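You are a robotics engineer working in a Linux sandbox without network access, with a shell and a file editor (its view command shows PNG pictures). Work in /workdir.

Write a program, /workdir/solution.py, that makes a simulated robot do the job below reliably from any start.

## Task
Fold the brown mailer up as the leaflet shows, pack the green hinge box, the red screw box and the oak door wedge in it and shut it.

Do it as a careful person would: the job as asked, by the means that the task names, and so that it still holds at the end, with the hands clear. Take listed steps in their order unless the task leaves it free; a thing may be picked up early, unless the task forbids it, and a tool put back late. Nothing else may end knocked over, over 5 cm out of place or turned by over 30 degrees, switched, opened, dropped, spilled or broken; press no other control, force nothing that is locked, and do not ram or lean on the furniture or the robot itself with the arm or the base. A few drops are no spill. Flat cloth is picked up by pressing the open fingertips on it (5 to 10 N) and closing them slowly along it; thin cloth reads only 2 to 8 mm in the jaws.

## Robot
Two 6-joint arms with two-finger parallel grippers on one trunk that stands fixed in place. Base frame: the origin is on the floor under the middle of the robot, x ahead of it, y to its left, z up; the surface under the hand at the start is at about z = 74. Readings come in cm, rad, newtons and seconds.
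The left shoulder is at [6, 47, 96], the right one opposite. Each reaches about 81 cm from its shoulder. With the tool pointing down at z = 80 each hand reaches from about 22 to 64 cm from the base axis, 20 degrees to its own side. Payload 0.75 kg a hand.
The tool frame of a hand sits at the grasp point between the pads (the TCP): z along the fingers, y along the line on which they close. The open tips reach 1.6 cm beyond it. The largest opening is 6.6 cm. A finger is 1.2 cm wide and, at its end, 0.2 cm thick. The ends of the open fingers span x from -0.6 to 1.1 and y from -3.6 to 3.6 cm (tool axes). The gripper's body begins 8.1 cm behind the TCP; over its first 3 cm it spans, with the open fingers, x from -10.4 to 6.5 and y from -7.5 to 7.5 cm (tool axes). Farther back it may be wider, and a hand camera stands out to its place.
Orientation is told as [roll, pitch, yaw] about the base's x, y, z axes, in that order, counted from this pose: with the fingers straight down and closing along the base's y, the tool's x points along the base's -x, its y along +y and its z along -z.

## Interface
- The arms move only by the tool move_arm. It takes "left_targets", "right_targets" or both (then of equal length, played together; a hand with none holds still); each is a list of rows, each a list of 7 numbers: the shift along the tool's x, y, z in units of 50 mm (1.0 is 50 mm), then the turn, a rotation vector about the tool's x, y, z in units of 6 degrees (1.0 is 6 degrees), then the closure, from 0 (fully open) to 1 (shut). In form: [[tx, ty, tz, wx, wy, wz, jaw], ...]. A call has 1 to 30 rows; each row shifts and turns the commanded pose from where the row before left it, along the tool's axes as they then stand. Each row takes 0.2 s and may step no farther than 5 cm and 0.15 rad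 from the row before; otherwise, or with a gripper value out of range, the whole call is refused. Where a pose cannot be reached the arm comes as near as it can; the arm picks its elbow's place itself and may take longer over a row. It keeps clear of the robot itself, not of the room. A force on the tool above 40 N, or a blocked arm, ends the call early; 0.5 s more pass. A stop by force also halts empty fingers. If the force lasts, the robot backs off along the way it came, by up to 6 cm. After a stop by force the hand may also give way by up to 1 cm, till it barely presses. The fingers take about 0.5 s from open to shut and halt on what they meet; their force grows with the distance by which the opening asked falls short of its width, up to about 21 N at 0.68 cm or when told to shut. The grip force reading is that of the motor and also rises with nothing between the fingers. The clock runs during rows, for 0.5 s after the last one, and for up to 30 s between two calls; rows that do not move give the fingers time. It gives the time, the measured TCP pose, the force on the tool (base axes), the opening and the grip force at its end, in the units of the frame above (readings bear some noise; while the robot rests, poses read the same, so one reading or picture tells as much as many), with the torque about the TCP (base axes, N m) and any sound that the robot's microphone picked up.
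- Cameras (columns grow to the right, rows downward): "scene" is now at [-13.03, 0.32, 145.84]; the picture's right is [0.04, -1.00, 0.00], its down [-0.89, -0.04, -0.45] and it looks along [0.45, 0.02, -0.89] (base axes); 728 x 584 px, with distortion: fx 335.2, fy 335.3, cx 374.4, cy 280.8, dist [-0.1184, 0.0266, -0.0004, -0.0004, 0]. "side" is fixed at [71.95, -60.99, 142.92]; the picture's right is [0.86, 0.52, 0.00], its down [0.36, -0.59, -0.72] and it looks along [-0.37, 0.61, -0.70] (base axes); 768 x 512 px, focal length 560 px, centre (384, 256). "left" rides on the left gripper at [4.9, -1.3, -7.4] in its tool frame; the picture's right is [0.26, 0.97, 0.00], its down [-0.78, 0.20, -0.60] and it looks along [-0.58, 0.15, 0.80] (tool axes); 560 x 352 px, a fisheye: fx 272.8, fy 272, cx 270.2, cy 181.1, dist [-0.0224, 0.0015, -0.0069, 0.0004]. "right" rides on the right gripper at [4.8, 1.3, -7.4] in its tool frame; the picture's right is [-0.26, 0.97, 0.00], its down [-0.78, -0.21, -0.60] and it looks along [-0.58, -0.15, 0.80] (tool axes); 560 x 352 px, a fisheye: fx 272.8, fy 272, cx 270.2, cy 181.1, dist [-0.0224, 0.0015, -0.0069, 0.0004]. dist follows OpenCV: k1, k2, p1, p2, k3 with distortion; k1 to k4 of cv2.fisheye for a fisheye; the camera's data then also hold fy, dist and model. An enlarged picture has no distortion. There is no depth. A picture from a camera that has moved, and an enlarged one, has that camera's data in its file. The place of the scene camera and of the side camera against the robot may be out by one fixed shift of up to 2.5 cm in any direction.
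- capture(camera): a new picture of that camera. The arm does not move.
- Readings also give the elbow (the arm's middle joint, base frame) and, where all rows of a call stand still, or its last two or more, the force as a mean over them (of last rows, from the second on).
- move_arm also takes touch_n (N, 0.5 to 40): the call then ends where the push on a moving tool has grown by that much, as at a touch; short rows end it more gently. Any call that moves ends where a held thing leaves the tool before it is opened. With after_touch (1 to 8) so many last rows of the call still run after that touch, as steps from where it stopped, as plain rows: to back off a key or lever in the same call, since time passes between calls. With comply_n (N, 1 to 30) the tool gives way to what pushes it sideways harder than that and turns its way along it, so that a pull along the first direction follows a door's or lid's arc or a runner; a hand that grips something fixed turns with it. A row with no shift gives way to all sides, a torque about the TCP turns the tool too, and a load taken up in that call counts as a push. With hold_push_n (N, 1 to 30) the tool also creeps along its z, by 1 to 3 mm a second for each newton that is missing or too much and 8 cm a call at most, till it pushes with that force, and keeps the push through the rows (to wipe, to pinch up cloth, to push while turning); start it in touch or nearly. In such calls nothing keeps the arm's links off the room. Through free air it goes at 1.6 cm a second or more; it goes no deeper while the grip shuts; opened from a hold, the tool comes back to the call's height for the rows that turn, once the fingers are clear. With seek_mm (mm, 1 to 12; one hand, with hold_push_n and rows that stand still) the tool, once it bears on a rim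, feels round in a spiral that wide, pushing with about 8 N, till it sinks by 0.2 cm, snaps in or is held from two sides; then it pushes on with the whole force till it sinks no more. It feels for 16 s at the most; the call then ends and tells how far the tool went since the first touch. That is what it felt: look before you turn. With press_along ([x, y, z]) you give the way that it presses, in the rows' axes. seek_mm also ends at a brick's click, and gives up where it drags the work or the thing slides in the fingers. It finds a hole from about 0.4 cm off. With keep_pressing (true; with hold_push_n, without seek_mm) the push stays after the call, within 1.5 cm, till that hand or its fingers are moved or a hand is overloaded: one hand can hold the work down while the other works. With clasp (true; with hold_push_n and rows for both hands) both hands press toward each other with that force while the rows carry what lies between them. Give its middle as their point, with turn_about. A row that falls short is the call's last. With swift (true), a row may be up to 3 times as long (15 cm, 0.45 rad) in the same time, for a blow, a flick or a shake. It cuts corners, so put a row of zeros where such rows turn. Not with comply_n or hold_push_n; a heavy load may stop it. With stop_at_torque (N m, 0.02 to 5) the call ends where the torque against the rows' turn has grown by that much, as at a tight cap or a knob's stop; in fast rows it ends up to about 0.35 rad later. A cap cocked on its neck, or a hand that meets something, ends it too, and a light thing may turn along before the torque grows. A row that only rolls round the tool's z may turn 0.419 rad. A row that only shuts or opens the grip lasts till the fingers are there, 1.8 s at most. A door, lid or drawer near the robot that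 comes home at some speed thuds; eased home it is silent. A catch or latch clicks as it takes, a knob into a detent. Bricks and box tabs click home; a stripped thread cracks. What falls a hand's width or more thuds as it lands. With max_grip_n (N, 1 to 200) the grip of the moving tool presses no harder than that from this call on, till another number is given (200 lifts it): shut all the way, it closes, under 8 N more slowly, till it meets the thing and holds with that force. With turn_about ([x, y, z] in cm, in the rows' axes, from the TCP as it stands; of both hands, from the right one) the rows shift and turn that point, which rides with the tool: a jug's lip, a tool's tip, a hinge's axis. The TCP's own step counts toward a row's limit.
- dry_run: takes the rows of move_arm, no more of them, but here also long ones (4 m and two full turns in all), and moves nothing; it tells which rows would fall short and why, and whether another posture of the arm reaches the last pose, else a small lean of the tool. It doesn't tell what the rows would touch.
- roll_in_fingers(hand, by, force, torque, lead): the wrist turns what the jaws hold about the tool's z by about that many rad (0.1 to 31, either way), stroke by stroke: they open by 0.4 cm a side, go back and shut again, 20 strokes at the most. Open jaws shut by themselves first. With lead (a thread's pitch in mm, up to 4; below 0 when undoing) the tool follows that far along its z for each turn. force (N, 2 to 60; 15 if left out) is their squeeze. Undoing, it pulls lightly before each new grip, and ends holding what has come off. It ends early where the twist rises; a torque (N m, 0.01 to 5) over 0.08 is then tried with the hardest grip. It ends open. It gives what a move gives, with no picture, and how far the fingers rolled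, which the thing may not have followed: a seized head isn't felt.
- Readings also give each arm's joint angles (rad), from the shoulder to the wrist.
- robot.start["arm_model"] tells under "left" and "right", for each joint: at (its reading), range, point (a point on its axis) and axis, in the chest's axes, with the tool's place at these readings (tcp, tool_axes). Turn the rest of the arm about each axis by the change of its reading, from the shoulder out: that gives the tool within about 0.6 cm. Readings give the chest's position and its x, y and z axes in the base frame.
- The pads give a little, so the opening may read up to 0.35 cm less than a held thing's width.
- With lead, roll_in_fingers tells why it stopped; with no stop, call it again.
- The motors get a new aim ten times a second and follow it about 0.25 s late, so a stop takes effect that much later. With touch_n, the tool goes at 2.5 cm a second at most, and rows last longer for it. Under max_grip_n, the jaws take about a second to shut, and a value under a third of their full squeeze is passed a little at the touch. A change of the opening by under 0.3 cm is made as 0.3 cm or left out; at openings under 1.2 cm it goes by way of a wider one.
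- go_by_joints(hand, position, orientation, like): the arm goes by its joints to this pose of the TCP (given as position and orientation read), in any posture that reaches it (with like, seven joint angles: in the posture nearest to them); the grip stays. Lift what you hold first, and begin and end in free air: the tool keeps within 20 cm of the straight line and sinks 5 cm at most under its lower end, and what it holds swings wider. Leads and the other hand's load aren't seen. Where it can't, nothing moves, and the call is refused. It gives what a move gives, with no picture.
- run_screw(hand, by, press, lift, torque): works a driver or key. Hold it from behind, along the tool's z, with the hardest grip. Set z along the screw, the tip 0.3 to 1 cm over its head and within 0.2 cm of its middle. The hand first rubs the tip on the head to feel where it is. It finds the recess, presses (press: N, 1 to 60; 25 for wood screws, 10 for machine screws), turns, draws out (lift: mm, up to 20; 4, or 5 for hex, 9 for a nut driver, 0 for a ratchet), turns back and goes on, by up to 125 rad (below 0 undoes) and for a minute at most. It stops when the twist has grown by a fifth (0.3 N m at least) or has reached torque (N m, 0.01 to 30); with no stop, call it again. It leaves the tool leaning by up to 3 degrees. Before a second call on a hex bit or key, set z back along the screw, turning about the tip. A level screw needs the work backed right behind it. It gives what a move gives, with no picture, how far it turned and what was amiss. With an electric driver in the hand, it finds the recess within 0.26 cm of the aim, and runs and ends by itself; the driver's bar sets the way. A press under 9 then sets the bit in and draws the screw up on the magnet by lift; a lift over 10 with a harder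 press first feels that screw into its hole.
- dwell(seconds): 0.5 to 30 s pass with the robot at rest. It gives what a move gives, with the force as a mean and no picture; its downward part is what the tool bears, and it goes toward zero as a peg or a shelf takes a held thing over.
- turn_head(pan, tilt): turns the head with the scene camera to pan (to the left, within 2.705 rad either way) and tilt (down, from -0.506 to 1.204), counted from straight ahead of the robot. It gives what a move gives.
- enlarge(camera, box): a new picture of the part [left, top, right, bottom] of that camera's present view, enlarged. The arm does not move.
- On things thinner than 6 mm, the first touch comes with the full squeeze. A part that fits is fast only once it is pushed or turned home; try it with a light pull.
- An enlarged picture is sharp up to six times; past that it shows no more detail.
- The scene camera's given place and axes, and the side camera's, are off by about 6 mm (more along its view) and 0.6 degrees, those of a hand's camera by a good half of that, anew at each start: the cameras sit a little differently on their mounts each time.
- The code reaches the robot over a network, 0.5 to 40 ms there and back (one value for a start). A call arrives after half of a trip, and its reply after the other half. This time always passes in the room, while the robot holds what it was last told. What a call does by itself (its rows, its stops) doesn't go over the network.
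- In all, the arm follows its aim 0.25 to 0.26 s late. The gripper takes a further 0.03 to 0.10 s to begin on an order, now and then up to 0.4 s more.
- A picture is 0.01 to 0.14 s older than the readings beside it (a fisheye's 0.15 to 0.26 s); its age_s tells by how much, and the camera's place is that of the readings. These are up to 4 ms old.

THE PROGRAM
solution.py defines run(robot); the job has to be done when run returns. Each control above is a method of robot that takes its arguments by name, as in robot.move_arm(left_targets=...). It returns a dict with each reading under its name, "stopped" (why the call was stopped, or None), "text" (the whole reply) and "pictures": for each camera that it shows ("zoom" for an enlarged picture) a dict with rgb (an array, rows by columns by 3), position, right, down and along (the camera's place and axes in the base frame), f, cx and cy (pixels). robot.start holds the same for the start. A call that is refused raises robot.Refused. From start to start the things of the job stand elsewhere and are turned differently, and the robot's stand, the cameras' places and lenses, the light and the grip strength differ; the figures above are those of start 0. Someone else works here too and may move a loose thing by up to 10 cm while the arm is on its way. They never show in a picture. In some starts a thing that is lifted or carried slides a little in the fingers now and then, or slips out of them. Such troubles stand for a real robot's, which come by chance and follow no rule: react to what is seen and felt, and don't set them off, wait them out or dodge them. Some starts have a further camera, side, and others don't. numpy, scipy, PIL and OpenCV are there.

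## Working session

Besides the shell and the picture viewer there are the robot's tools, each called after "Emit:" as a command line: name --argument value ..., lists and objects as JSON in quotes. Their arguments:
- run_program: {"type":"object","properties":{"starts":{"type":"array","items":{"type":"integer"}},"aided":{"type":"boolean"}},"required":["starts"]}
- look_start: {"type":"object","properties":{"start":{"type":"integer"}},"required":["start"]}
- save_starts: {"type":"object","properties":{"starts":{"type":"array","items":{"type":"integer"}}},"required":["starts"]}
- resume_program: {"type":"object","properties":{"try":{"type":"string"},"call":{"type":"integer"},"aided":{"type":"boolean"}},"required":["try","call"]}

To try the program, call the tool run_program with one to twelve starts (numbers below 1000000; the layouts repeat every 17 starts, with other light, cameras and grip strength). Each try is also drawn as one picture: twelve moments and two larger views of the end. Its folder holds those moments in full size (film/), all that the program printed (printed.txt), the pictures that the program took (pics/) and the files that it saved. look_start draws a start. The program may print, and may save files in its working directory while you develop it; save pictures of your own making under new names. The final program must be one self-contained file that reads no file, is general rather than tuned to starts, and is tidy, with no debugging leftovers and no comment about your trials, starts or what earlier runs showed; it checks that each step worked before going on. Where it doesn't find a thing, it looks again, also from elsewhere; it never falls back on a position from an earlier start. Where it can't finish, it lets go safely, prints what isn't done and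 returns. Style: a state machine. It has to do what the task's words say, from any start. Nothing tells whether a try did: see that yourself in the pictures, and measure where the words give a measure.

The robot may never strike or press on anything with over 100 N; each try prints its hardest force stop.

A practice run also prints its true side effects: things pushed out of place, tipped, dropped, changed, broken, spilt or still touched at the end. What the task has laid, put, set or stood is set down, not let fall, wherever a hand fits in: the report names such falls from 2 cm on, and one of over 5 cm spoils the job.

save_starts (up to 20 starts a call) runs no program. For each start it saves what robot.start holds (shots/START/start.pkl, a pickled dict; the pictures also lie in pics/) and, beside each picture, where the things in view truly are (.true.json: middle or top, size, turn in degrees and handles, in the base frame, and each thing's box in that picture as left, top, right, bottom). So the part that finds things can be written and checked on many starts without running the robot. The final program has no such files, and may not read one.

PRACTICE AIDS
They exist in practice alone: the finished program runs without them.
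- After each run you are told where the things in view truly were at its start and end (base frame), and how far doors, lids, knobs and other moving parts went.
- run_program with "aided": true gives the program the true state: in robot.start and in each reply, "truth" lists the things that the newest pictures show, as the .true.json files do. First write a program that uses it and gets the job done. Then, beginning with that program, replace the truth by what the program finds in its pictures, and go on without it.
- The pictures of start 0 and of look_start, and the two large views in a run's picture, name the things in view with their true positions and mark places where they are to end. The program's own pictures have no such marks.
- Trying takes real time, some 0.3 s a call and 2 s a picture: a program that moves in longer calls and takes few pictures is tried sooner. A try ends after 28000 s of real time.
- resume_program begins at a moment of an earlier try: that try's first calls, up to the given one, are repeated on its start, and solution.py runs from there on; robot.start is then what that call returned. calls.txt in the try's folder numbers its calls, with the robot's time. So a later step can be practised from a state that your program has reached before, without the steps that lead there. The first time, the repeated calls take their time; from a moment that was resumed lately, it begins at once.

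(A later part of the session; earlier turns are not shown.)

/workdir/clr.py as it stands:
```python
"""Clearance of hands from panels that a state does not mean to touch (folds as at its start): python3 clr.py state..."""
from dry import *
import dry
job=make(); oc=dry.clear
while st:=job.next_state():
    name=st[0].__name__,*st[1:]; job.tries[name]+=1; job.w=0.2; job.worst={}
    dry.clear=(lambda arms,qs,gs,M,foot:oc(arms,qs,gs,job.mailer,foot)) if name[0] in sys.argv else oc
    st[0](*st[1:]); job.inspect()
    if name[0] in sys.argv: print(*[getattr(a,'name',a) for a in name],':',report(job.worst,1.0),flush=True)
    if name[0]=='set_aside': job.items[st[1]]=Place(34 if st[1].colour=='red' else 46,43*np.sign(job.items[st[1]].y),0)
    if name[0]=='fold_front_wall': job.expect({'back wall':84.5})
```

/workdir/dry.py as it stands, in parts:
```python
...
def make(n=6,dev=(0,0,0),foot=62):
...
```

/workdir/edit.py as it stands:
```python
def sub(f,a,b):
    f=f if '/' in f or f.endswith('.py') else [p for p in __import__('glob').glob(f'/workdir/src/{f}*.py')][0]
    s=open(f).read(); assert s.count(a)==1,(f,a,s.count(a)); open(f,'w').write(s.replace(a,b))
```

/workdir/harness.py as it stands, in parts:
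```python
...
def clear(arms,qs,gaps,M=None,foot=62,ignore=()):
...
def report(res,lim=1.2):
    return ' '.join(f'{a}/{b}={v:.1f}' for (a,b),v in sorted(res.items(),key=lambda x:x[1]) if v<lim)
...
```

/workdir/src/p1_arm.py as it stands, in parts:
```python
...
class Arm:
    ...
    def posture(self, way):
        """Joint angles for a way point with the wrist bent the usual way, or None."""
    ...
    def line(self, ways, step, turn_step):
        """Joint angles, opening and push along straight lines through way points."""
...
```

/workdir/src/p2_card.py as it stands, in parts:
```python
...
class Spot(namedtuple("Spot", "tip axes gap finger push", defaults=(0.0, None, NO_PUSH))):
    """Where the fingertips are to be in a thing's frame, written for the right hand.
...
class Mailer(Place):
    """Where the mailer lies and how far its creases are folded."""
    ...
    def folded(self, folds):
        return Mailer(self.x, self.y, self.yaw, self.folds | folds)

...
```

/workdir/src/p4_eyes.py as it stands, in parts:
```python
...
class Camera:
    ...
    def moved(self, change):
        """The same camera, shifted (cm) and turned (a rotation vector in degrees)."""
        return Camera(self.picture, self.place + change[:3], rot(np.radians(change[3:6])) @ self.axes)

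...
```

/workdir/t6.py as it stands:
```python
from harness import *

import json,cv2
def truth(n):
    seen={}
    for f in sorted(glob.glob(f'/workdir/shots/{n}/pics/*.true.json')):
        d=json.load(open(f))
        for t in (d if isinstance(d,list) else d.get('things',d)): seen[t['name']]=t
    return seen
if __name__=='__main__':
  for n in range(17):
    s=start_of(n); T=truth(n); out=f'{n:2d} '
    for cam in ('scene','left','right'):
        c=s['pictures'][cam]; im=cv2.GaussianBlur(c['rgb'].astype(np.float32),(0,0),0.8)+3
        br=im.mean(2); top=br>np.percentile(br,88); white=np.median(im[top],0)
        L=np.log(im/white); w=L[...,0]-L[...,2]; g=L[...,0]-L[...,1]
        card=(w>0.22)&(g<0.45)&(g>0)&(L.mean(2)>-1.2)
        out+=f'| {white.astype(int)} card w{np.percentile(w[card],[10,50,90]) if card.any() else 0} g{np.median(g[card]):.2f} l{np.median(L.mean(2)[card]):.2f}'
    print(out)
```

```bash
cd /workdir; cat src/p4_eyes.py src/p5_calibrate.py src/p6_table.py src/p7_sight.py
```

```text
# --------------------------------------------------------------------------
# Pictures
# --------------------------------------------------------------------------

class Camera:
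    """A camera's place, its axes (as columns: right, down, along) and its lens."""

    def __init__(self, picture, place=None, axes=None):
        self.picture = picture
        self.place = np.array(picture["position"], float) if place is None else place
        self.axes = np.array([picture[key] for key in ("right", "down", "along")], float).T if axes is None else axes

    def moved(self, change):
        """The same camera, shifted (cm) and turned (a rotation vector in degrees)."""
        return Camera(self.picture, self.place + change[:3], rot(np.radians(change[3:6])) @ self.axes)

    def project(self, points):
        lens = self.picture
        x, y, z = ((np.reshape(points, (-1, 3)) - self.place) @ self.axes).T
        if lens.get("model") == "fisheye":
            radius = np.hypot(x, y) + 1e-9
            angle = np.minimum(np.arctan2(radius, z), 1.5)
            scale = angle * np.polyval([*lens["dist"][::-1], 1], angle ** 2) / radius
            x, y = x * scale, y * scale
        else:
            k1, k2, p1, p2, k3 = lens.get("dist", np.zeros(5))
            x, y = x / np.maximum(z, 1), y / np.maximum(z, 1)
            square = np.minimum(x * x + y * y, 4)
            scale = np.polyval([k3, k2, k1, 1], square)
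            x, y = (x * scale + 2 * p1 * x * y + p2 * (square + 2 * x * x),
                    y * scale + 2 * p2 * x * y + p1 * (square + 2 * y * y))
        return np.c_[lens["f"] * x + lens["cx"], lens.get("fy", lens["f"]) * y + lens["cy"]]


def sample(image, pixels):
    """Values of a picture at pixels between its own; zero outside it."""
    return map_coordinates(image, [pixels[..., 1], pixels[..., 0]], order=1, output=np.float32)


def touching(mask, seeds):
    """The connected parts of a mask that hold a seed."""
    labels = cv2.connectedComponents(mask.astype(np.uint8))[1]
    return np.isin(labels, labels[mask & seeds])


class Colours:
    """Which pixels of a picture show card, bare table, or the green or red of a box."""

    def __init__(self, rgb):
        smooth = cv2.GaussianBlur(rgb.astype(np.float32), (0, 0), 0.8)
        logs = np.log(smooth + 6)
        light, warmth, redness = logs.mean(2), logs[..., 0] - logs[..., 2], logs[..., 0] - logs[..., 1]
        top = np.percentile(light, 95)
        plain = (light > top - 0.3) & (warmth < np.median(warmth[light >= top]) + 0.15)
        light, warmth, redness = light - top, warmth - np.median(warmth[plain]), redness - np.median(redness[plain])
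        self.light, self.warmth, self.blue = light, warmth, smooth[..., 2]
        self.red = touching((redness > 0.12) & (redness > 0.72 * warmth) & (light > -2.2), redness > 0.42)
        self.green = touching((redness < -0.06) & (light > np.interp(redness, [-0.3, -0.06], [-2.2, -0.9])), redness < -0.22)
        self.card = (warmth > 0.19) & (redness > 0.03) & (light > -2.2) & ~self.red
        self.table = (warmth < 0.19) & (warmth > np.minimum(-0.25 - 0.25 * light, -0.05)) & (np.abs(redness) < 0.12) & (light > -0.85)


# --------------------------------------------------------------------------
# Matching the mailer's model to a picture
# --------------------------------------------------------------------------

def rim(outline, step, corners):
    """Points round an outline and its direction at each."""
    points, directions = [], []
    for a, b in zip(outline, np.roll(outline, -1, 0)):
        length = np.linalg.norm(b - a)
        count = int(length / step) + corners
        parts = (np.arange(count) + (0 if corners else 0.5)) / max(count, 1)
        points += [a + (b - a) * part for part in parts]
        directions += [(b - a) / length] * count
    return np.array(points), np.array(directions)


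class Marks:
    """Points fixed to the panels of the blank."""

    def __init__(self, points, panels):
        self.points, self.panels = points, panels

    def placed(self, mailer):
        turns, shifts = map(np.array, zip(*mailer.frames().values()))
        return np.einsum("nij,nj->ni", turns[self.panels], self.points) + shifts[self.panels]


def rim_marks(step, corners):
    rims = [rim(panel.outline, step, corners) for panel in PANELS.values()]
    panels = np.concatenate([np.full(len(points), k) for k, (points, _) in enumerate(rims)])
    return Marks(np.vstack([points for points, _ in rims]), panels), np.vstack([way for _, way in rims])


CORNERS, _ = rim_marks(3.0, True)
EDGE_POINTS, EDGE_WAYS = rim_marks(0.45, False)
FACES = vec(0, 0, -CARD / 2), vec(0, 0, CARD / 2)


def silhouette(camera, mailer, shape, shrink=1, layers=(0,)):
    """The pixels that the mailer covers in a picture shrunk by a factor."""
    mask = np.zeros(shape, np.uint8)
    ends = np.flatnonzero(np.diff(CORNERS.panels)) + 1
    for layer in layers:
        pixels = camera.project(Marks(CORNERS.points + layer, CORNERS.panels).placed(mailer))
        for polygon in np.split(np.round(((pixels + 0.5) / shrink - 0.5) * 16).astype(np.int32), ends):
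            cv2.fillPoly(mask, [polygon], 1, shift=4)
    return mask


def climb(score, x, steps, halvings=2):
    """Improve x one value at a time, with ever finer steps."""
    best, steps = score(x), np.diag(steps).astype(float)
    for _ in range(halvings + 1):
        for _ in range(12):
            before = best
            for step in (*steps, *-steps):
                tried = score(x + step)
                if tried > best:
                    best, x = tried, x + step
            if best == before:
                break
        steps /= 2
    return x


class Match:
    """Fits a model to the card in one picture.

    A model is a function from a vector of unknowns to a camera and a mailer.
    """

    def __init__(self, picture, clutter=None, shrink=3):
        colours = Colours(picture["rgb"])
        card = colours.card if clutter is None else colours.card & ~clutter
        self.card, self.table, self.blue = card.astype(np.float32), colours.table.astype(np.float32), colours.blue
        self.shrink = shrink
        self.evidence = cv2.resize(self.card - self.table, None, fx=1 / shrink, fy=1 / shrink, interpolation=cv2.INTER_AREA)

    def overlap(self, camera, mailer):
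        """Pixels of card less pixels of table where the mailer should be."""
        return float((self.evidence * silhouette(camera, mailer, self.evidence.shape, self.shrink)).sum())

    def contour(self, camera, mailer):
        """Marks on the border of the mailer's silhouette, their pixels and the outward direction there."""
        mask = silhouette(camera, mailer, self.card.shape, layers=(0, *FACES))
        mask = cv2.morphologyEx(mask, cv2.MORPH_CLOSE, np.ones((5, 5), np.uint8))
        points, panels = EDGE_POINTS.points, EDGE_POINTS.panels
        low, high, ahead = (camera.project(Marks(points + shift, panels).placed(mailer))
                            for shift in (*FACES, FACES[0] + 0.1 * EDGE_WAYS))
        normal = (ahead - low) @ [[0, 1], [-1, 0]]
        normal /= np.linalg.norm(normal, axis=1, keepdims=True) + 1e-9
        normal = np.vstack([normal, -normal])
        low, high, points, panels = (np.concatenate([part, part]) for part in (low, high, points, panels))
        upper = (((high - low) * normal).sum(1) > 0)[:, None]
        pixels = np.where(upper, high, low)
        inside, near, far = (sample(mask, pixels + reach * normal) for reach in (-2, 2.5, 6))
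        keep = (inside > 0.5) & (near < 0.5) & (far < 0.5)
        return Marks((points + np.where(upper, FACES[1], FACES[0]))[keep], panels[keep]), pixels[keep], normal[keep]

    def edges(self, pixels, normal, reach):
        """How far along each normal card gives way to table, and whether it does."""
        offsets = np.arange(-reach - 5, reach + 6)
        lines = pixels[:, None] + normal[:, None] * offsets[:, None]
        card, table, blue = (sample(image, lines) for image in (self.card, self.table, self.blue))
        count = 2 * reach + 1
        sides = sum(card[:, k:k + count] for k in range(4)) * sum(table[:, k:k + count] for k in range(7, 11)) / 16
        rise = blue[:, 2:] - blue[:, :-2]
        score = (sides > 0.45) * rise[:, 4:4 + count] / (1 + (offsets[5:-5] / reach) ** 2)
        rows, best = np.arange(len(score)), score.argmax(1)
        before, peak, after = (rise[rows, best + k] for k in (3, 4, 5))
        fraction = np.clip(0.5 * (before - after) / np.minimum(before - 2 * peak + after, -1e-6), -1, 1)
        return best - reach + fraction, score[rows, best] > 5

    def refine(self, model, x, guess, spread, reaches=(12, 7, 4, 3)):
        """Bring the model's contour onto the edges; gives the unknowns and their covariance.

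        They are taken to lie within about spread of guess.
        """
        for reach in reaches:
            marks, pixels, normal = self.contour(*model(x))
            distance, found = self.edges(pixels, normal, reach)
            marks, normal = Marks(marks.points[found], marks.panels[found]), normal[found]
            edge = pixels[found] + normal * distance[found, None]

            def misses(trial):
                camera, mailer = model(trial)
                miss = ((camera.project(marks.placed(mailer)) - edge) * normal).sum(1)
                return np.r_[miss / np.sqrt(1 + np.abs(miss) * 4 / reach), (trial - guess) / spread]

            result = least_squares(misses, x, x_scale=spread, max_nfev=8)
            x = result.x
        return x, np.linalg.inv(result.jac.T @ result.jac)

    def agreement(self, camera, mailer):
        """How many marks of the contour lie on an edge, and how many lie in plain card or table."""
        _, pixels, normal = self.contour(camera, mailer)
        distance, found = self.edges(pixels, normal, 3)
        hit = found & (np.abs(distance) < 2.5)
        wrong = (sample(self.card, pixels + 4 * normal) > 0.5) | (sample(self.table, pixels - 4 * normal) > 0.5)
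        return int(hit.sum()), int((wrong & ~hit).sum())
# --------------------------------------------------------------------------
# Calibration against the flat blank
# --------------------------------------------------------------------------

# Fingertips and aim, much as the hands stand later at their work.
CALIBRATION_VIEWS = [
    ((0, -15, 13.5), (60, 90, -45)), ((9, -4, 6.5), (270, 70, -135)), ((12.5, 2, 6.5), (210, 50, -135)),
    ((14, 8.5, 7.5), (150, 35, 135)), ((24.5, -1.5, 7.5), (240, 35, 90)), ((24, -7, 7.5), (210, 35, 90)),
    ((29, -6, 9), (180, 70, 0)), ((1.5, 2, 6.5), (150, 70, -135)), ((11, -10.5, 16), (120, 35, 135)),
    ((4, 10.5, 7.5), (90, 35, 135)), ((5, 11, 6.5), (90, 50, -135)), ((15.5, 0, 6.5), (30, 50, -135))]
# How far off an arm may be: joints (degrees), camera mount (cm, degrees) and base (cm).
ARM_SPREAD = np.r_[[3] * 6, [0.25] * 3, [0.35] * 3, [0.15] * 3]

Shot = namedtuple("Shot", "arm q pose picture")


def place_camera(match, camera, mailer, turns, spread, reaches):
    """The camera moved so that it sees the mailer where the picture shows it, with the move and its covariance."""
    def model(change):
        return camera.moved(change), mailer

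    def overlap(change):
        return match.overlap(*model(change))

    change = np.zeros(6)
    if len(turns):
        change = max((vec(0, 0, 0, *turn) for turn in itertools.product(turns, repeat=3)), key=overlap)
        change = climb(overlap, change, (0.6, 0.6, 0.6, 1.5, 1.5, 1.5))
    change, covariance = match.refine(model, change, np.zeros(6), spread, reaches)
    return camera.moved(change), change, covariance


def hand_camera(shot, errors):
    """Where a hand's camera truly is, given the arm's errors."""
    told, (p, R) = Camera(shot.picture), shot.pose
    place, axes = R.T @ (told.place - p), R.T @ told.axes
    p, R = shot.arm.chain(shot.q + np.radians(errors[:6]))[:2]
    return Camera(shot.picture, p + errors[12:] + R @ (place + errors[6:9]), R @ rot(np.radians(errors[9:12])) @ axes)


def fit_arms(shots, blank):
    """Each arm's errors and the blank's true place, from pictures that the hands took of it."""
    def unpack(x):
        return dict(zip(HANDS, x[3:].reshape(2, -1))), Mailer(*(vec(blank.x, blank.y, blank.yaw) + x[:3]))

    spread = np.r_[2, 2, 1.5, ARM_SPREAD, ARM_SPREAD]
    x, matches = np.zeros(len(spread)), [Match(shot.picture, shrink=4) for shot in shots]
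    for turns, doubt, reaches in ((range(-12, 13, 4), (4, 8), (16, 10, 6, 4, 3)), ((), (1, 1.5), (8, 5, 3))):
        (errors, seen), views = unpack(x), []
        for shot, match in zip(shots, matches):
            camera, _, covariance = place_camera(match, hand_camera(shot, errors[shot.arm.name]), seen, turns,
                                                 np.repeat(doubt, 3), reaches)
            hits, wrong = match.agreement(camera, seen)
            if hits > 40 and wrong < 0.3 * hits:
                weight = np.linalg.inv(2 * covariance + np.diag(np.repeat([0.04, 0.12], 3) ** 2))
                views.append((shot, camera, np.linalg.cholesky(weight).T))

        def misses(trial):
            errors, mailer = unpack(trial)
            back, out = seen.axes @ mailer.axes.T, [trial / spread]
            for shot, camera, weight in views:
                model = hand_camera(shot, errors[shot.arm.name])
                out.append(weight @ np.r_[back @ (model.place - mailer.origin) + seen.origin - camera.place,
                                          np.degrees(unrot(back @ model.axes @ camera.axes.T))])
            return np.concatenate(out)

        x = least_squares(misses, x, x_scale=spread, loss="soft_l1", f_scale=2, max_nfev=12).x
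    if min(sum(shot.arm.name == hand for shot, *_ in views) for hand in HANDS) < 6:
        raise Trouble("the hands' cameras did not see enough of the blank")
    return unpack(x)
# --------------------------------------------------------------------------
# What else is on the table
# --------------------------------------------------------------------------

# colour: the mask that shows it; size: length, width and the heights of its two ends; slot: its X in the box.
Item = namedtuple("Item", "name colour size slot")
ITEMS = (Item("green hinge box", "green", (8.2, 4.2, 1.8, 1.8), -4.6),
         Item("oak door wedge", "card", (8.6, 3.0, 1.9, 0.2), 5.1),
         Item("red screw box", "red", (5.8, 3.6, 1.8, 1.8), 0.55))


def item_corners(item, place):
    length, width, *heights = item.size
    corners = [(end * length / 2, side * width / 2, z)
               for end, height in zip((-1, 1), heights) for side in (-1, 1) for z in (0, height)]
    return corners @ place.axes.T + place.origin


class TopView:
    """A picture redrawn as if all in it lay flat on the table; rows run along x and columns along y."""

    CORNER, SIZE, SCALE = vec(10, -66), (90, 132), 5

    def __init__(self, camera, mailer):
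        self.camera, colours = camera, Colours(camera.picture["rgb"])
        self.x, self.y = np.indices(np.multiply(self.SIZE, self.SCALE)) / self.SCALE + self.CORNER[:, None, None]
        pixels = camera.project(np.stack([self.x, self.y, np.full_like(self.x, TABLE_Z)], -1)).reshape(*self.x.shape, 2)
        self.table, card, green, red = (sample(mask, pixels) > 0.4
                                        for mask in (colours.table, colours.card, colours.green, colours.red))
        self.mailer = self.grown(sum(self.cover(outline) for outline in mailer.outlines().values()), 0.8)
        card = cv2.morphologyEx((card & ~self.mailer).astype(np.uint8), cv2.MORPH_OPEN, np.ones((5, 5))) > 0
        self.masks = {"green": green, "red": red, "card": card}

    def grown(self, mask, distance):
        return cv2.distanceTransform((mask == 0).astype(np.uint8), cv2.DIST_L2, 3) <= distance * self.SCALE

    def cover(self, points):
        """The part of the view that a convex thing hides."""
        eye = self.camera.place
        flat = eye[:2] + (points - eye)[:, :2] * ((eye[2] - TABLE_Z) / np.maximum(eye[2] - points[:, 2:], 0.5))
        hull = cv2.convexHull(np.round((flat - self.CORNER)[:, ::-1] * self.SCALE * 16).astype(np.int32))
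        return cv2.fillConvexPoly(np.zeros(self.x.shape, np.uint8), hull, 1, shift=4) > 0

    def blobs(self, mask):
        """Connected parts of a mask, the largest first."""
        count, labels, stats, _ = cv2.connectedComponentsWithStats(mask.astype(np.uint8))
        return [labels == k for k in sorted(range(1, count), key=lambda k: -stats[k, cv2.CC_STAT_AREA])[:12]]

    def near_edge(self):
        """The x from which on the table is seen."""
        bare = (self.table | self.mailer).sum(1) < 55 * self.SCALE
        return self.x[bare & (self.x[:, 0] < 35), 0].max(initial=self.CORNER[0])

    def leaflet_foot(self):
        """The x at which the leaflet stands, from the brown drawings low on it."""
        drawings = self.masks["card"] & (self.x > 52) & (np.abs(self.y) < 40)
        return min((self.x[blob].min() for blob in self.blobs(drawings) if blob.sum() > 48 * self.SCALE ** 2),
                   default=80) - 2.5

    def find(self, item, region):
        """Where an item lies within a region of the view, or None. Parts of it may be hidden."""
        mask = self.masks[item.colour] & region
        area = item.size[0] * item.size[1] * self.SCALE ** 2
        best, best_score = None, 0.25 * area
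        for blob in self.blobs(self.grown(mask, 0.8))[:5]:
            hull = cv2.convexHull(cv2.findNonZero((blob & mask).astype(np.uint8)))
            solid = cv2.fillConvexPoly(np.zeros(mask.shape, np.uint8), hull, 1) > 0
            if not 0.25 * area < solid.sum() < 3.5 * area:
                continue
            evidence = np.where(solid, 1, -self.table.astype(np.int8))

            def score(x):
                covered = evidence[self.cover(item_corners(item, Place(*x)))]
                return covered.sum() - 0.1 * len(covered) - np.sum(solid) + np.sum(covered > 0)

            starts = sorted((vec(self.x[solid].mean(), self.y[solid].mean(), yaw) for yaw in range(0, 360, 20)), key=score)
            x = max((climb(score, start, (0.8, 0.8, 8), 3) for start in starts[-3:]), key=score)
            if score(x) > best_score:
                best, best_score = Place(*x), score(x)
        return best
class Sight:
    """The calibrated cameras and what they find."""

    def __init__(self, body):
        self.body = body
        self.head_error = np.zeros(6)
        self.arm_errors = None
        self.whole = None

    def scene(self, mailer=None):
        """The head camera with a new picture: of the whole table, or enlarged round the mailer."""
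        if mailer is None:
            self.whole = Camera(self.body.picture("scene")).moved(self.head_error)
            return self.whole
        pixels = self.whole.project(np.vstack(list(mailer.outlines().values())))
        box = np.clip([pixels.min(0) - 16, pixels.max(0) + 16], 0, self.whole.picture["rgb"].shape[1::-1])
        return Camera(self.body.picture("scene", box.ravel())).moved(self.head_error)

    def shot(self, hand):
        picture, arm = self.body.picture(hand), self.body.arms[hand]
        return Shot(arm, arm.q_read, arm.pose_read, picture)

    def hand(self, hand):
        return hand_camera(self.shot(hand), self.arm_errors[hand])

    def find_blank(self):
        """The flat blank wherever it lies, or None."""
        camera = self.scene()
        match = Match(camera.picture, shrink=2)

        def overlap(x):
            return match.overlap(camera, Mailer(*x))

        grid = sorted(itertools.product(range(22, 60, 5), range(-30, 31, 5), range(-180, 180, 20)), key=overlap)
        x = max((climb(overlap, vec(*x), (2.5, 2.5, 10), 3) for x in grid[-6:]), key=overlap)
        close = self.scene(Mailer(*x))
        match = Match(close.picture)
        x, _ = match.refine(lambda x: (close, Mailer(*x)), x, x, vec(2, 2, 3), (16, 10, 6))
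        hits, wrong = match.agreement(close, Mailer(*x))
        return Mailer(*x) if hits > 60 and wrong < hits else None

    def calibrate(self, shots, blank):
        """Learn the errors of arms and cameras from pictures of the blank; gives its true place."""
        self.arm_errors, blank = fit_arms(shots, blank)
        for hand, arm in self.body.arms.items():
            arm.recalibrate(np.radians(self.arm_errors[hand][:6]), self.arm_errors[hand][12:])
        camera = self.scene(blank)
        _, self.head_error, _ = place_camera(Match(camera.picture), camera, blank, [0], np.repeat([1.5, 0.6], 3),
                                             (16, 10, 6, 4, 3))
        self.scene()
        return blank
```

```bash
cd /workdir; nproc; time python3 dry.py 6 0 0 0
```

```text
2
lift_wing 22s cpu0.6 q4min 0.63 l.rail/right arm=0.6 
raise_lid 46s cpu1.0 q4min 0.76 r.cube/deck=0.2 
fold_back_wall 16s cpu0.5 q4min 0.67  TROUBLE the right hand cannot reach [ 37. -23.  79.] [190]
TROUBLE the right hand cannot reach [ 37. -23.  79.] [190]
real	0m5.941s
user	0m5.994s
sys	0m0.120s
```

```bash
cd /workdir; cat > t23.py <<'E'
from dry import *
job=make(); 
M=Mailer(39.2,0.5,-88); job.room.mailer=M
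a=job.arms[RIGHT]
h=Spot(vec(-1,-4.3,CARD),aim(102,48),4)
for name,path in dict(
  a=[h.moved(0,0,1),h.moved(10,0,1.5),h.moved(23,0,3)],
  b=[h.moved(0,0,1),h.moved(10,0,1.5),Spot(vec(23,-3,4),aim(120,60),4)],
  c=[h.moved(0,0,1),h.moved(10,0,1.5),Spot(vec(21,-4,3),aim(150,50),4)],
  d=[h.moved(0,0,1),h.moved(10,0,1.5),Spot(vec(20,-4,3),aim(135,55),4)],
  e=[h.moved(0,0,1),h.moved(6,0,1.5),Spot(vec(19,-4,3),aim(150,55),4)],
  ).items():
    a.q=a.posture(M.way(h)); a.gap=4
    try:
        L=a.line([M.way(s) for s in path],1.5,0.1)
    except Trouble as e: print(name,e); continue
    Q=np.array([l[0] for l in L]); w={}
    for q in Q:
        for k,v in clear(job.arms,{RIGHT:q},{RIGHT:4}).items(): w[k]=min(w.get(k,9),v)
    print(name,Q[0],Q[-1],Q[:,4].min(),report(w),'|',report(clear(job.arms,{RIGHT:Q[-1]},{RIGHT:4},M.folded({'back wall':150})),2))
E
python3 t23.py; tail -30 runs/065_start6/printed.txt | cut -c1-260
```

```text
a [ 1.25  0.81  1.54 -1.11  0.68  1.87] [ 0.95  0.38  2.41 -2.06  0.51  2.68] 0.5116418941109028  | 
b [ 1.25  0.81  1.54 -1.11  0.68  1.87] [ 0.71  0.29  2.35 -1.8   0.08  1.93] 0.07604282155690835  | 
c the right hand cannot reach [ 35. -22.  78.]
d the right hand cannot reach [ 35. -20.  78.]
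e the right hand cannot reach [ 35. -19.  78.]
[19] @369 raise_side right t640: B~76 F~86 lBE~86 lI=12 lO=36 lW=16 lid~-13 rBE=92 rFE=85 rI=16 rO=36 |[41.4, -0.2, 74.1] -96 t0
[20] @385 straighten_back_wall t668: B~80 F~86 lBE=86 lI=12 lO=37 lW=16 lid~3 rBE~92 rFE=85 rI=16 rO=37 |[40.6, 0.4, 74.1] -90 t0
   * 406 stopped in row 4 (right hand): the held thing left the tool; the commanded pose is now the
   * 410 stopped in row 8 (right hand): the force on the tool passed its limit at 45 N (the reading
[21] @401 roll_sides t692: B~80 F~82 lI=114 lT=58 lW=16 lid~3 rI=116 rT=58 |[34.7, 0.4, 85.5] -91 t22
Traceback (most recent call last):
  File "/workdir/devjob.py", line 61, in run
    try: job.run()
         ~~~~~~~^^
  File "/workdir/src/p9_job.py", line 501, in run
    self.step(*state)
    ~~~~~~~~~^^^^^^^^
  File "/workdir/devjob.py", line 57, in logged
    try: step(job,*state)
         ~~~~^^^^^^^^^^^^
  File "/workdir/src/p9_job.py", line 492, in step
    self.inspect()
    ~~~~~~~~~~~~^^
  File "/workdir/src/p8_bench.py", line 35, in inspect
    self.travel(both(WATCH), Place(np.clip(self.mailer.x, 33, 44), np.clip(self.mailer.y, -8, 8), SQUARE))
    ~~~~~~~~~~~^^^^^^^^^^^^^^^^^^^^^^^^^^^^^^^^^^^^^^^^^^^^^^^^^^^^^^^^^^^^^^^^^^^^^^^^^^^^^^^^^^^^^^^^^^^
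  File "/workdir/src/p8_bench.py", line 51, in travel
    self.room.travel({hand: (frame or self.mailer).way(spot, hand) for hand, spot in spots.items()})
    ~~~~~~~~~~~~~~~~^^^^^^^^^^^^^^^^^^^^^^^^^^^^^^^^^^^^^^^^^^^^^^^^^^^^^^^^^^^^^^^^^^^^^^^^^^^^^^^^
  File "/workdir/src/p3_room.py", line 129, in travel
    self.body.play({hand: paths[hand] for hand in turn})
    ~~~~~~~~~~~~~~^^^^^^^^^^^^^^^^^^^^^^^^^^^^^^^^^^^^^^
  File "/workdir/src/p1_arm.py", line 185, in play
    raise Trouble(stop or f"the {short[0]} hand fell short")
S.Trouble: stopped in row 8 (right hand): the force on the tool passed its limit at 45 N (the readings are from after the stop); the commanded pose is now the measured one
```

```bash
cd /workdir; python3 - <<'E'
from edit import sub
sub('p9',"[held, held.moved(0, 0, 1), held.moved(10, 0, 1.5), Spot(vec(23, -3, 4), aim(170, 60), 4)]","[held, held.moved(0, 0, 1), held.moved(10, 0, 1.5), held.moved(22, 0, 3)]")
E
python3 dry.py 6 0 0 0; python3 clr.py lift_front_wall fold_front_wall fold_ear curl_side raise_side straighten_back_wall roll_sides press_ridge pack; cat solution.py
```

```text
lift_wing 22s cpu0.6 q4min 0.63 l.rail/right arm=0.6 
raise_lid 46s cpu1.1 q4min 0.76 r.cube/deck=0.2 
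lift_front_wall : 
fold_front_wall : l.finger/F=0.2
fold_ear right front : r.finger/rFE=-0.1 r.finger/F=-0.0 l.finger/F=0.6 r.rail/rFE=0.8 l.rail/lid=0.9
fold_ear right back : r.finger/rBE=-0.1 r.finger/B=-0.1 r.finger/rW=-0.0 r.d405/rW=0.4 r.rail/rBE=0.4 l.finger/F=0.6 r.finger/lid=0.9 l.rail/lid=0.9
fold_ear left front : l.finger/lFE=-0.1 l.finger/F=-0.0 r.cube/rFE=0.5 r.finger/F=0.6 l.rail/lFE=0.8 r.rail/lid=0.9
fold_ear left back : l.finger/lBE=-0.1 l.finger/B=-0.1 l.d405/lW=-0.0 l.finger/lW=0.3 l.rail/lBE=0.4 r.cube/rFE=0.5 r.finger/F=0.6 l.finger/lid=0.9 r.rail/lid=0.9
curl_side left : r.cube/rFE=0.5 r.finger/F=0.6 r.rail/lid=0.9
raise_side left : r.cube/rFE=0.5 r.finger/F=0.6 l.finger/lI=0.7 r.rail/lid=0.9
curl_side right : l.cube/lFE=0.5 l.finger/F=0.6 l.rail/lid=0.9
raise_side right : l.cube/lFE=0.5 l.finger/F=0.6 r.finger/rI=0.7 l.rail/lid=0.9
straighten_back_wall : l.finger/lW=-0.1 l.finger/lid=-0.1 l.rail/lW=0.0
roll_sides : l.finger/lI=-0.1 r.finger/rI=-0.1 r.rail/rI=0.1 l.rail/lI=0.1 r.finger/rFE=0.2 l.finger/lFE=0.2 r.finger/rBE=0.5 l.finger/lBE=0.5 l.finger/lT=0.5 r.finger/rT=0.5 r.finger/F=0.7 l.finger/F=0.7
press_ridge left : 
press_ridge right : 
pack green hinge box : l.finger/lI=0.4 l.finger/lT=0.4 l.finger/lFE=0.8
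pack oak door wedge : r.finger/rI=0.4 r.finger/rT=0.5 r.finger/rFE=0.9
pack red screw box : 
import sys; sys.path.insert(0,'/workdir')
from devjob import *
def run(robot): Dev(robot,ck=('065_start6',9),until=lambda l,k:l.startswith('pack') or k>24).run()
```

Emit:
resume_program --try "065_start6" --call 208 --aided true

```text
start 6: the program ran to its end; ended at 733 s after 244 calls; force stops 0; side effects: none; picture: runs/067_start6/film.png
truly, at the start (base frame, cm): brown mailer middle [32.4, -5.9, 74.1], turned -98.0 degrees; green hinge box middle [24.9, 40.8, 74.9], turned -17.0 degrees; brown mailer inside top [32.8, -5.9, 74.3], turned -98.0 degrees; red screw box middle [28.6, -34.8, 74.9], turned -167.0 degrees; oak door wedge middle [42.0, -30.8, 74.9], turned 155.0 degrees; brown mailer right back ear middle [39.4, -18.7, 74.1], turned to 0.0 degrees (shut 90.0, open 0.0); brown mailer right lid wing middle [48.3, -18.9, 74.1], turned to 0.0 degrees (shut 90.0, open 0.0); brown mailer right wall top middle [30.2, -22.0, 74.1], turned to 0.0 degrees (shut 90.0, open 0.0); brown mailer left outer wall middle [34.1, 6.7, 74.1], turned to -0.0 degrees (shut 90.0, open 0.0); brown mailer right inner wall middle [29.7, -25.4, 74.1], turned to 0.0 degrees (shut 90.0, open 0.0); brown mailer left wall top middle [34.6, 10.2, 74.1], turned to 0.0 degrees (shut 90.0, open 0.0); brown mailer right outer wall middle [30.7, -18.5, 74.1], turned to -0.0 degrees (shut 90.0, open 0.0); brown mailer left inner wall middle [35.0, 13.6, 74.1], turned to 0.0 degrees (shut 90.0, open 0.0); brown mailer left back ear middle [42.6, 4.6, 74.1], turned to 0.0 degrees (shut 90.0, open 0.0); brown mailer left front ear middle [25.4, 6.9, 74.1], turned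 to -0.0 degrees (shut 90.0, open 0.0); brown mailer back wall middle [41.1, -7.1, 74.1], turned to -0.0 degrees (shut 90.0, open 0.0)
truly, at the end (base frame, cm): brown mailer middle [41.3, -0.5, 74.1], turned -95.0 degrees; green hinge box middle [24.9, 40.8, 74.9], turned -17.0 degrees; brown mailer inside top [41.7, -0.6, 74.3], turned -95.0 degrees; red screw box middle [29.7, -42.8, 74.9], turned 178.0 degrees; oak door wedge middle [42.2, -42.7, 74.9], turned 179.0 degrees; brown mailer right inner wall middle [39.7, -17.6, 80.7], turned to 5.6 degrees (shut 90.0, open 0.0); brown mailer left inner wall middle [43.0, 16.7, 80.6], turned to 4.5 degrees (shut 90.0, open 0.0); brown mailer right wall top middle [39.9, -15.3, 78.2], turned to 6.4 degrees (shut 90.0, open 0.0); brown mailer left wall top middle [42.8, 14.3, 78.1], turned to 6.8 degrees (shut 90.0, open 0.0); brown mailer right lid wing middle [49.9, -12.2, 85.2], turned to 0.2 degrees (shut 90.0, open 0.0); brown mailer left lid wing middle [51.4, 9.2, 85.5], turned to 16.0 degrees (shut 90.0, open 0.0); brown mailer right outer wall middle [40.2, -12.6, 76.1], turned to 36.9 degrees (shut 90.0, open 0.0); brown mailer left outer wall middle [42.5, 11.6, 76.0], turned to 36.2 degrees (shut 90.0, open 0.0); brown mailer left front ear middle [39.0, 9.1, 77.2], turned to 87.4 degrees (shut 90.0, open 0.0); brown mailer right back ear middle [44.4, -10.0, 77.7], turned to 92.2 degrees (shut 90.0, open 0.0); brown mailer right front ear middle [37.2, -9.5, 77.2], turned to 88.8 degrees (shut 90.0, open 0.0)
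truly, parts that move: brown mailer right back ear turns from 90 (shut) to 0 (open) degrees: 0 at the start, -0.4 to 155.9 on the way, 92.2 at the end; brown mailer right lid wing turns from 90 (shut) to 0 (open) degrees: 0 at the start, 0 to 0.2 on the way, 0.2 at the end; brown mailer right wall top turns from 90 (shut) to 0 (open) degrees: 0 at the start, 0 to 20.4 on the way, 6.4 at the end; brown mailer left outer wall turns from 90 (shut) to 0 (open) degrees: -0 at the start, -0.1 to 82.6 on the way, 36.2 at the end; brown mailer right inner wall turns from 90 (shut) to 0 (open) degrees: 0 at the start, 0 to 18.2 on the way, 5.6 at the end; brown mailer left wall top turns from 90 (shut) to 0 (open) degrees: 0 at the start, 0 to 21.6 on the way, 6.8 at the end; brown mailer right outer wall turns from 90 (shut) to 0 (open) degrees: -0 at the start, -0.1 to 82.6 on the way, 36.9 at the end; brown mailer left inner wall turns from 90 (shut) to 0 (open) degrees: 0 at the start, 0 to 17.2 on the way, 4.5 at the end
[9] @208 fold_back_wall t352: B~73 lW=16 lid=-10 |[33.2, -1.2, 74.1] -63 t0
[10] @226 slide_blank  t364: B~67 lW=16 lid~-10 |[37.6, -0.3, 74.2] -82 t0
[11] @238 slide_blank  t375: B~67 lW=16 lid~-10 |[38.3, -0.4, 74.2] -87 t0
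[12] @250 fold_back_wall t418: B~89 lW=16 lid~-13 |[33.8, -3.1, 74.1] -68 t0
[13] @268 slide_blank  t431: B~89 lW=16 lid~-13 |[38.6, -0.3, 74.2] -82 t0
[14] @280 slide_blank  t441: B~89 lW=16 lid~-13 |[39.0, -0.4, 74.2] -87 t0
[15] @292 lift_front_wall t465: B~72 F~24 lW=16 lid~-13 |[40.0, -0.5, 74.2] -91 t0
[16] @308 fold_front_wall t498: B~71 F~88 lFE=-17 lW=16 lid~-13 rFE=-18 |[40.7, -0.7, 74.1] -95 t0
[17] @324 fold_ear right front t528: B~71 F~88 lFE=-17 lW=16 lid~-13 |[40.8, -0.8, 74.1] -95 t0
[18] @340 fold_ear right back t558: B~77 F~88 lFE=-17 lW=16 lid~-14 rBE=92 |[40.8, -0.9, 74.1] -95 t0
[19] @356 fold_ear left front t587: B~76 F~88 lFE=88 lW=16 lid~-14 rBE=92 |[41.0, -0.8, 74.1] -96 t0
[20] @372 fold_ear left back t616: B~78 F~88 lBE~88 lFE=87 lW=16 lid~-13 rBE=92 |[41.1, -0.6, 74.1] -96 t0
[21] @388 curl_side left t642: B~77 F~88 lBE~88 lFE=87 lI=6 lT=9 lW=16 lid~-13 rBE=92 |[41.2, -0.4, 74.1] -96 t0
[22] @404 raise_side left t674: B~77 F~88 lBE~88 lFE=88 lI=4 lO=36 lT=7 lW=16 lid~-13 rBE=92 |[41.2, -0.4, 74.1] -96 t0
[23] @420 curl_side right t701: B~76 F~88 lBE~88 lFE=88 lI=4 lO=36 lT=7 lW=16 lid~-13 rBE=92 rI=7 rT=8 |[41.3, -0.5, 74.1] -96 t0
[24] @436 raise_side right t733: B~76 F~88 lBE~87 lFE=87 lI=4 lO=36 lT=7 lW=16 lid~-13 rBE=92 rI=6 rO=37 rT=6 |[41.3, -0.5, 74.1] -95 t0
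```

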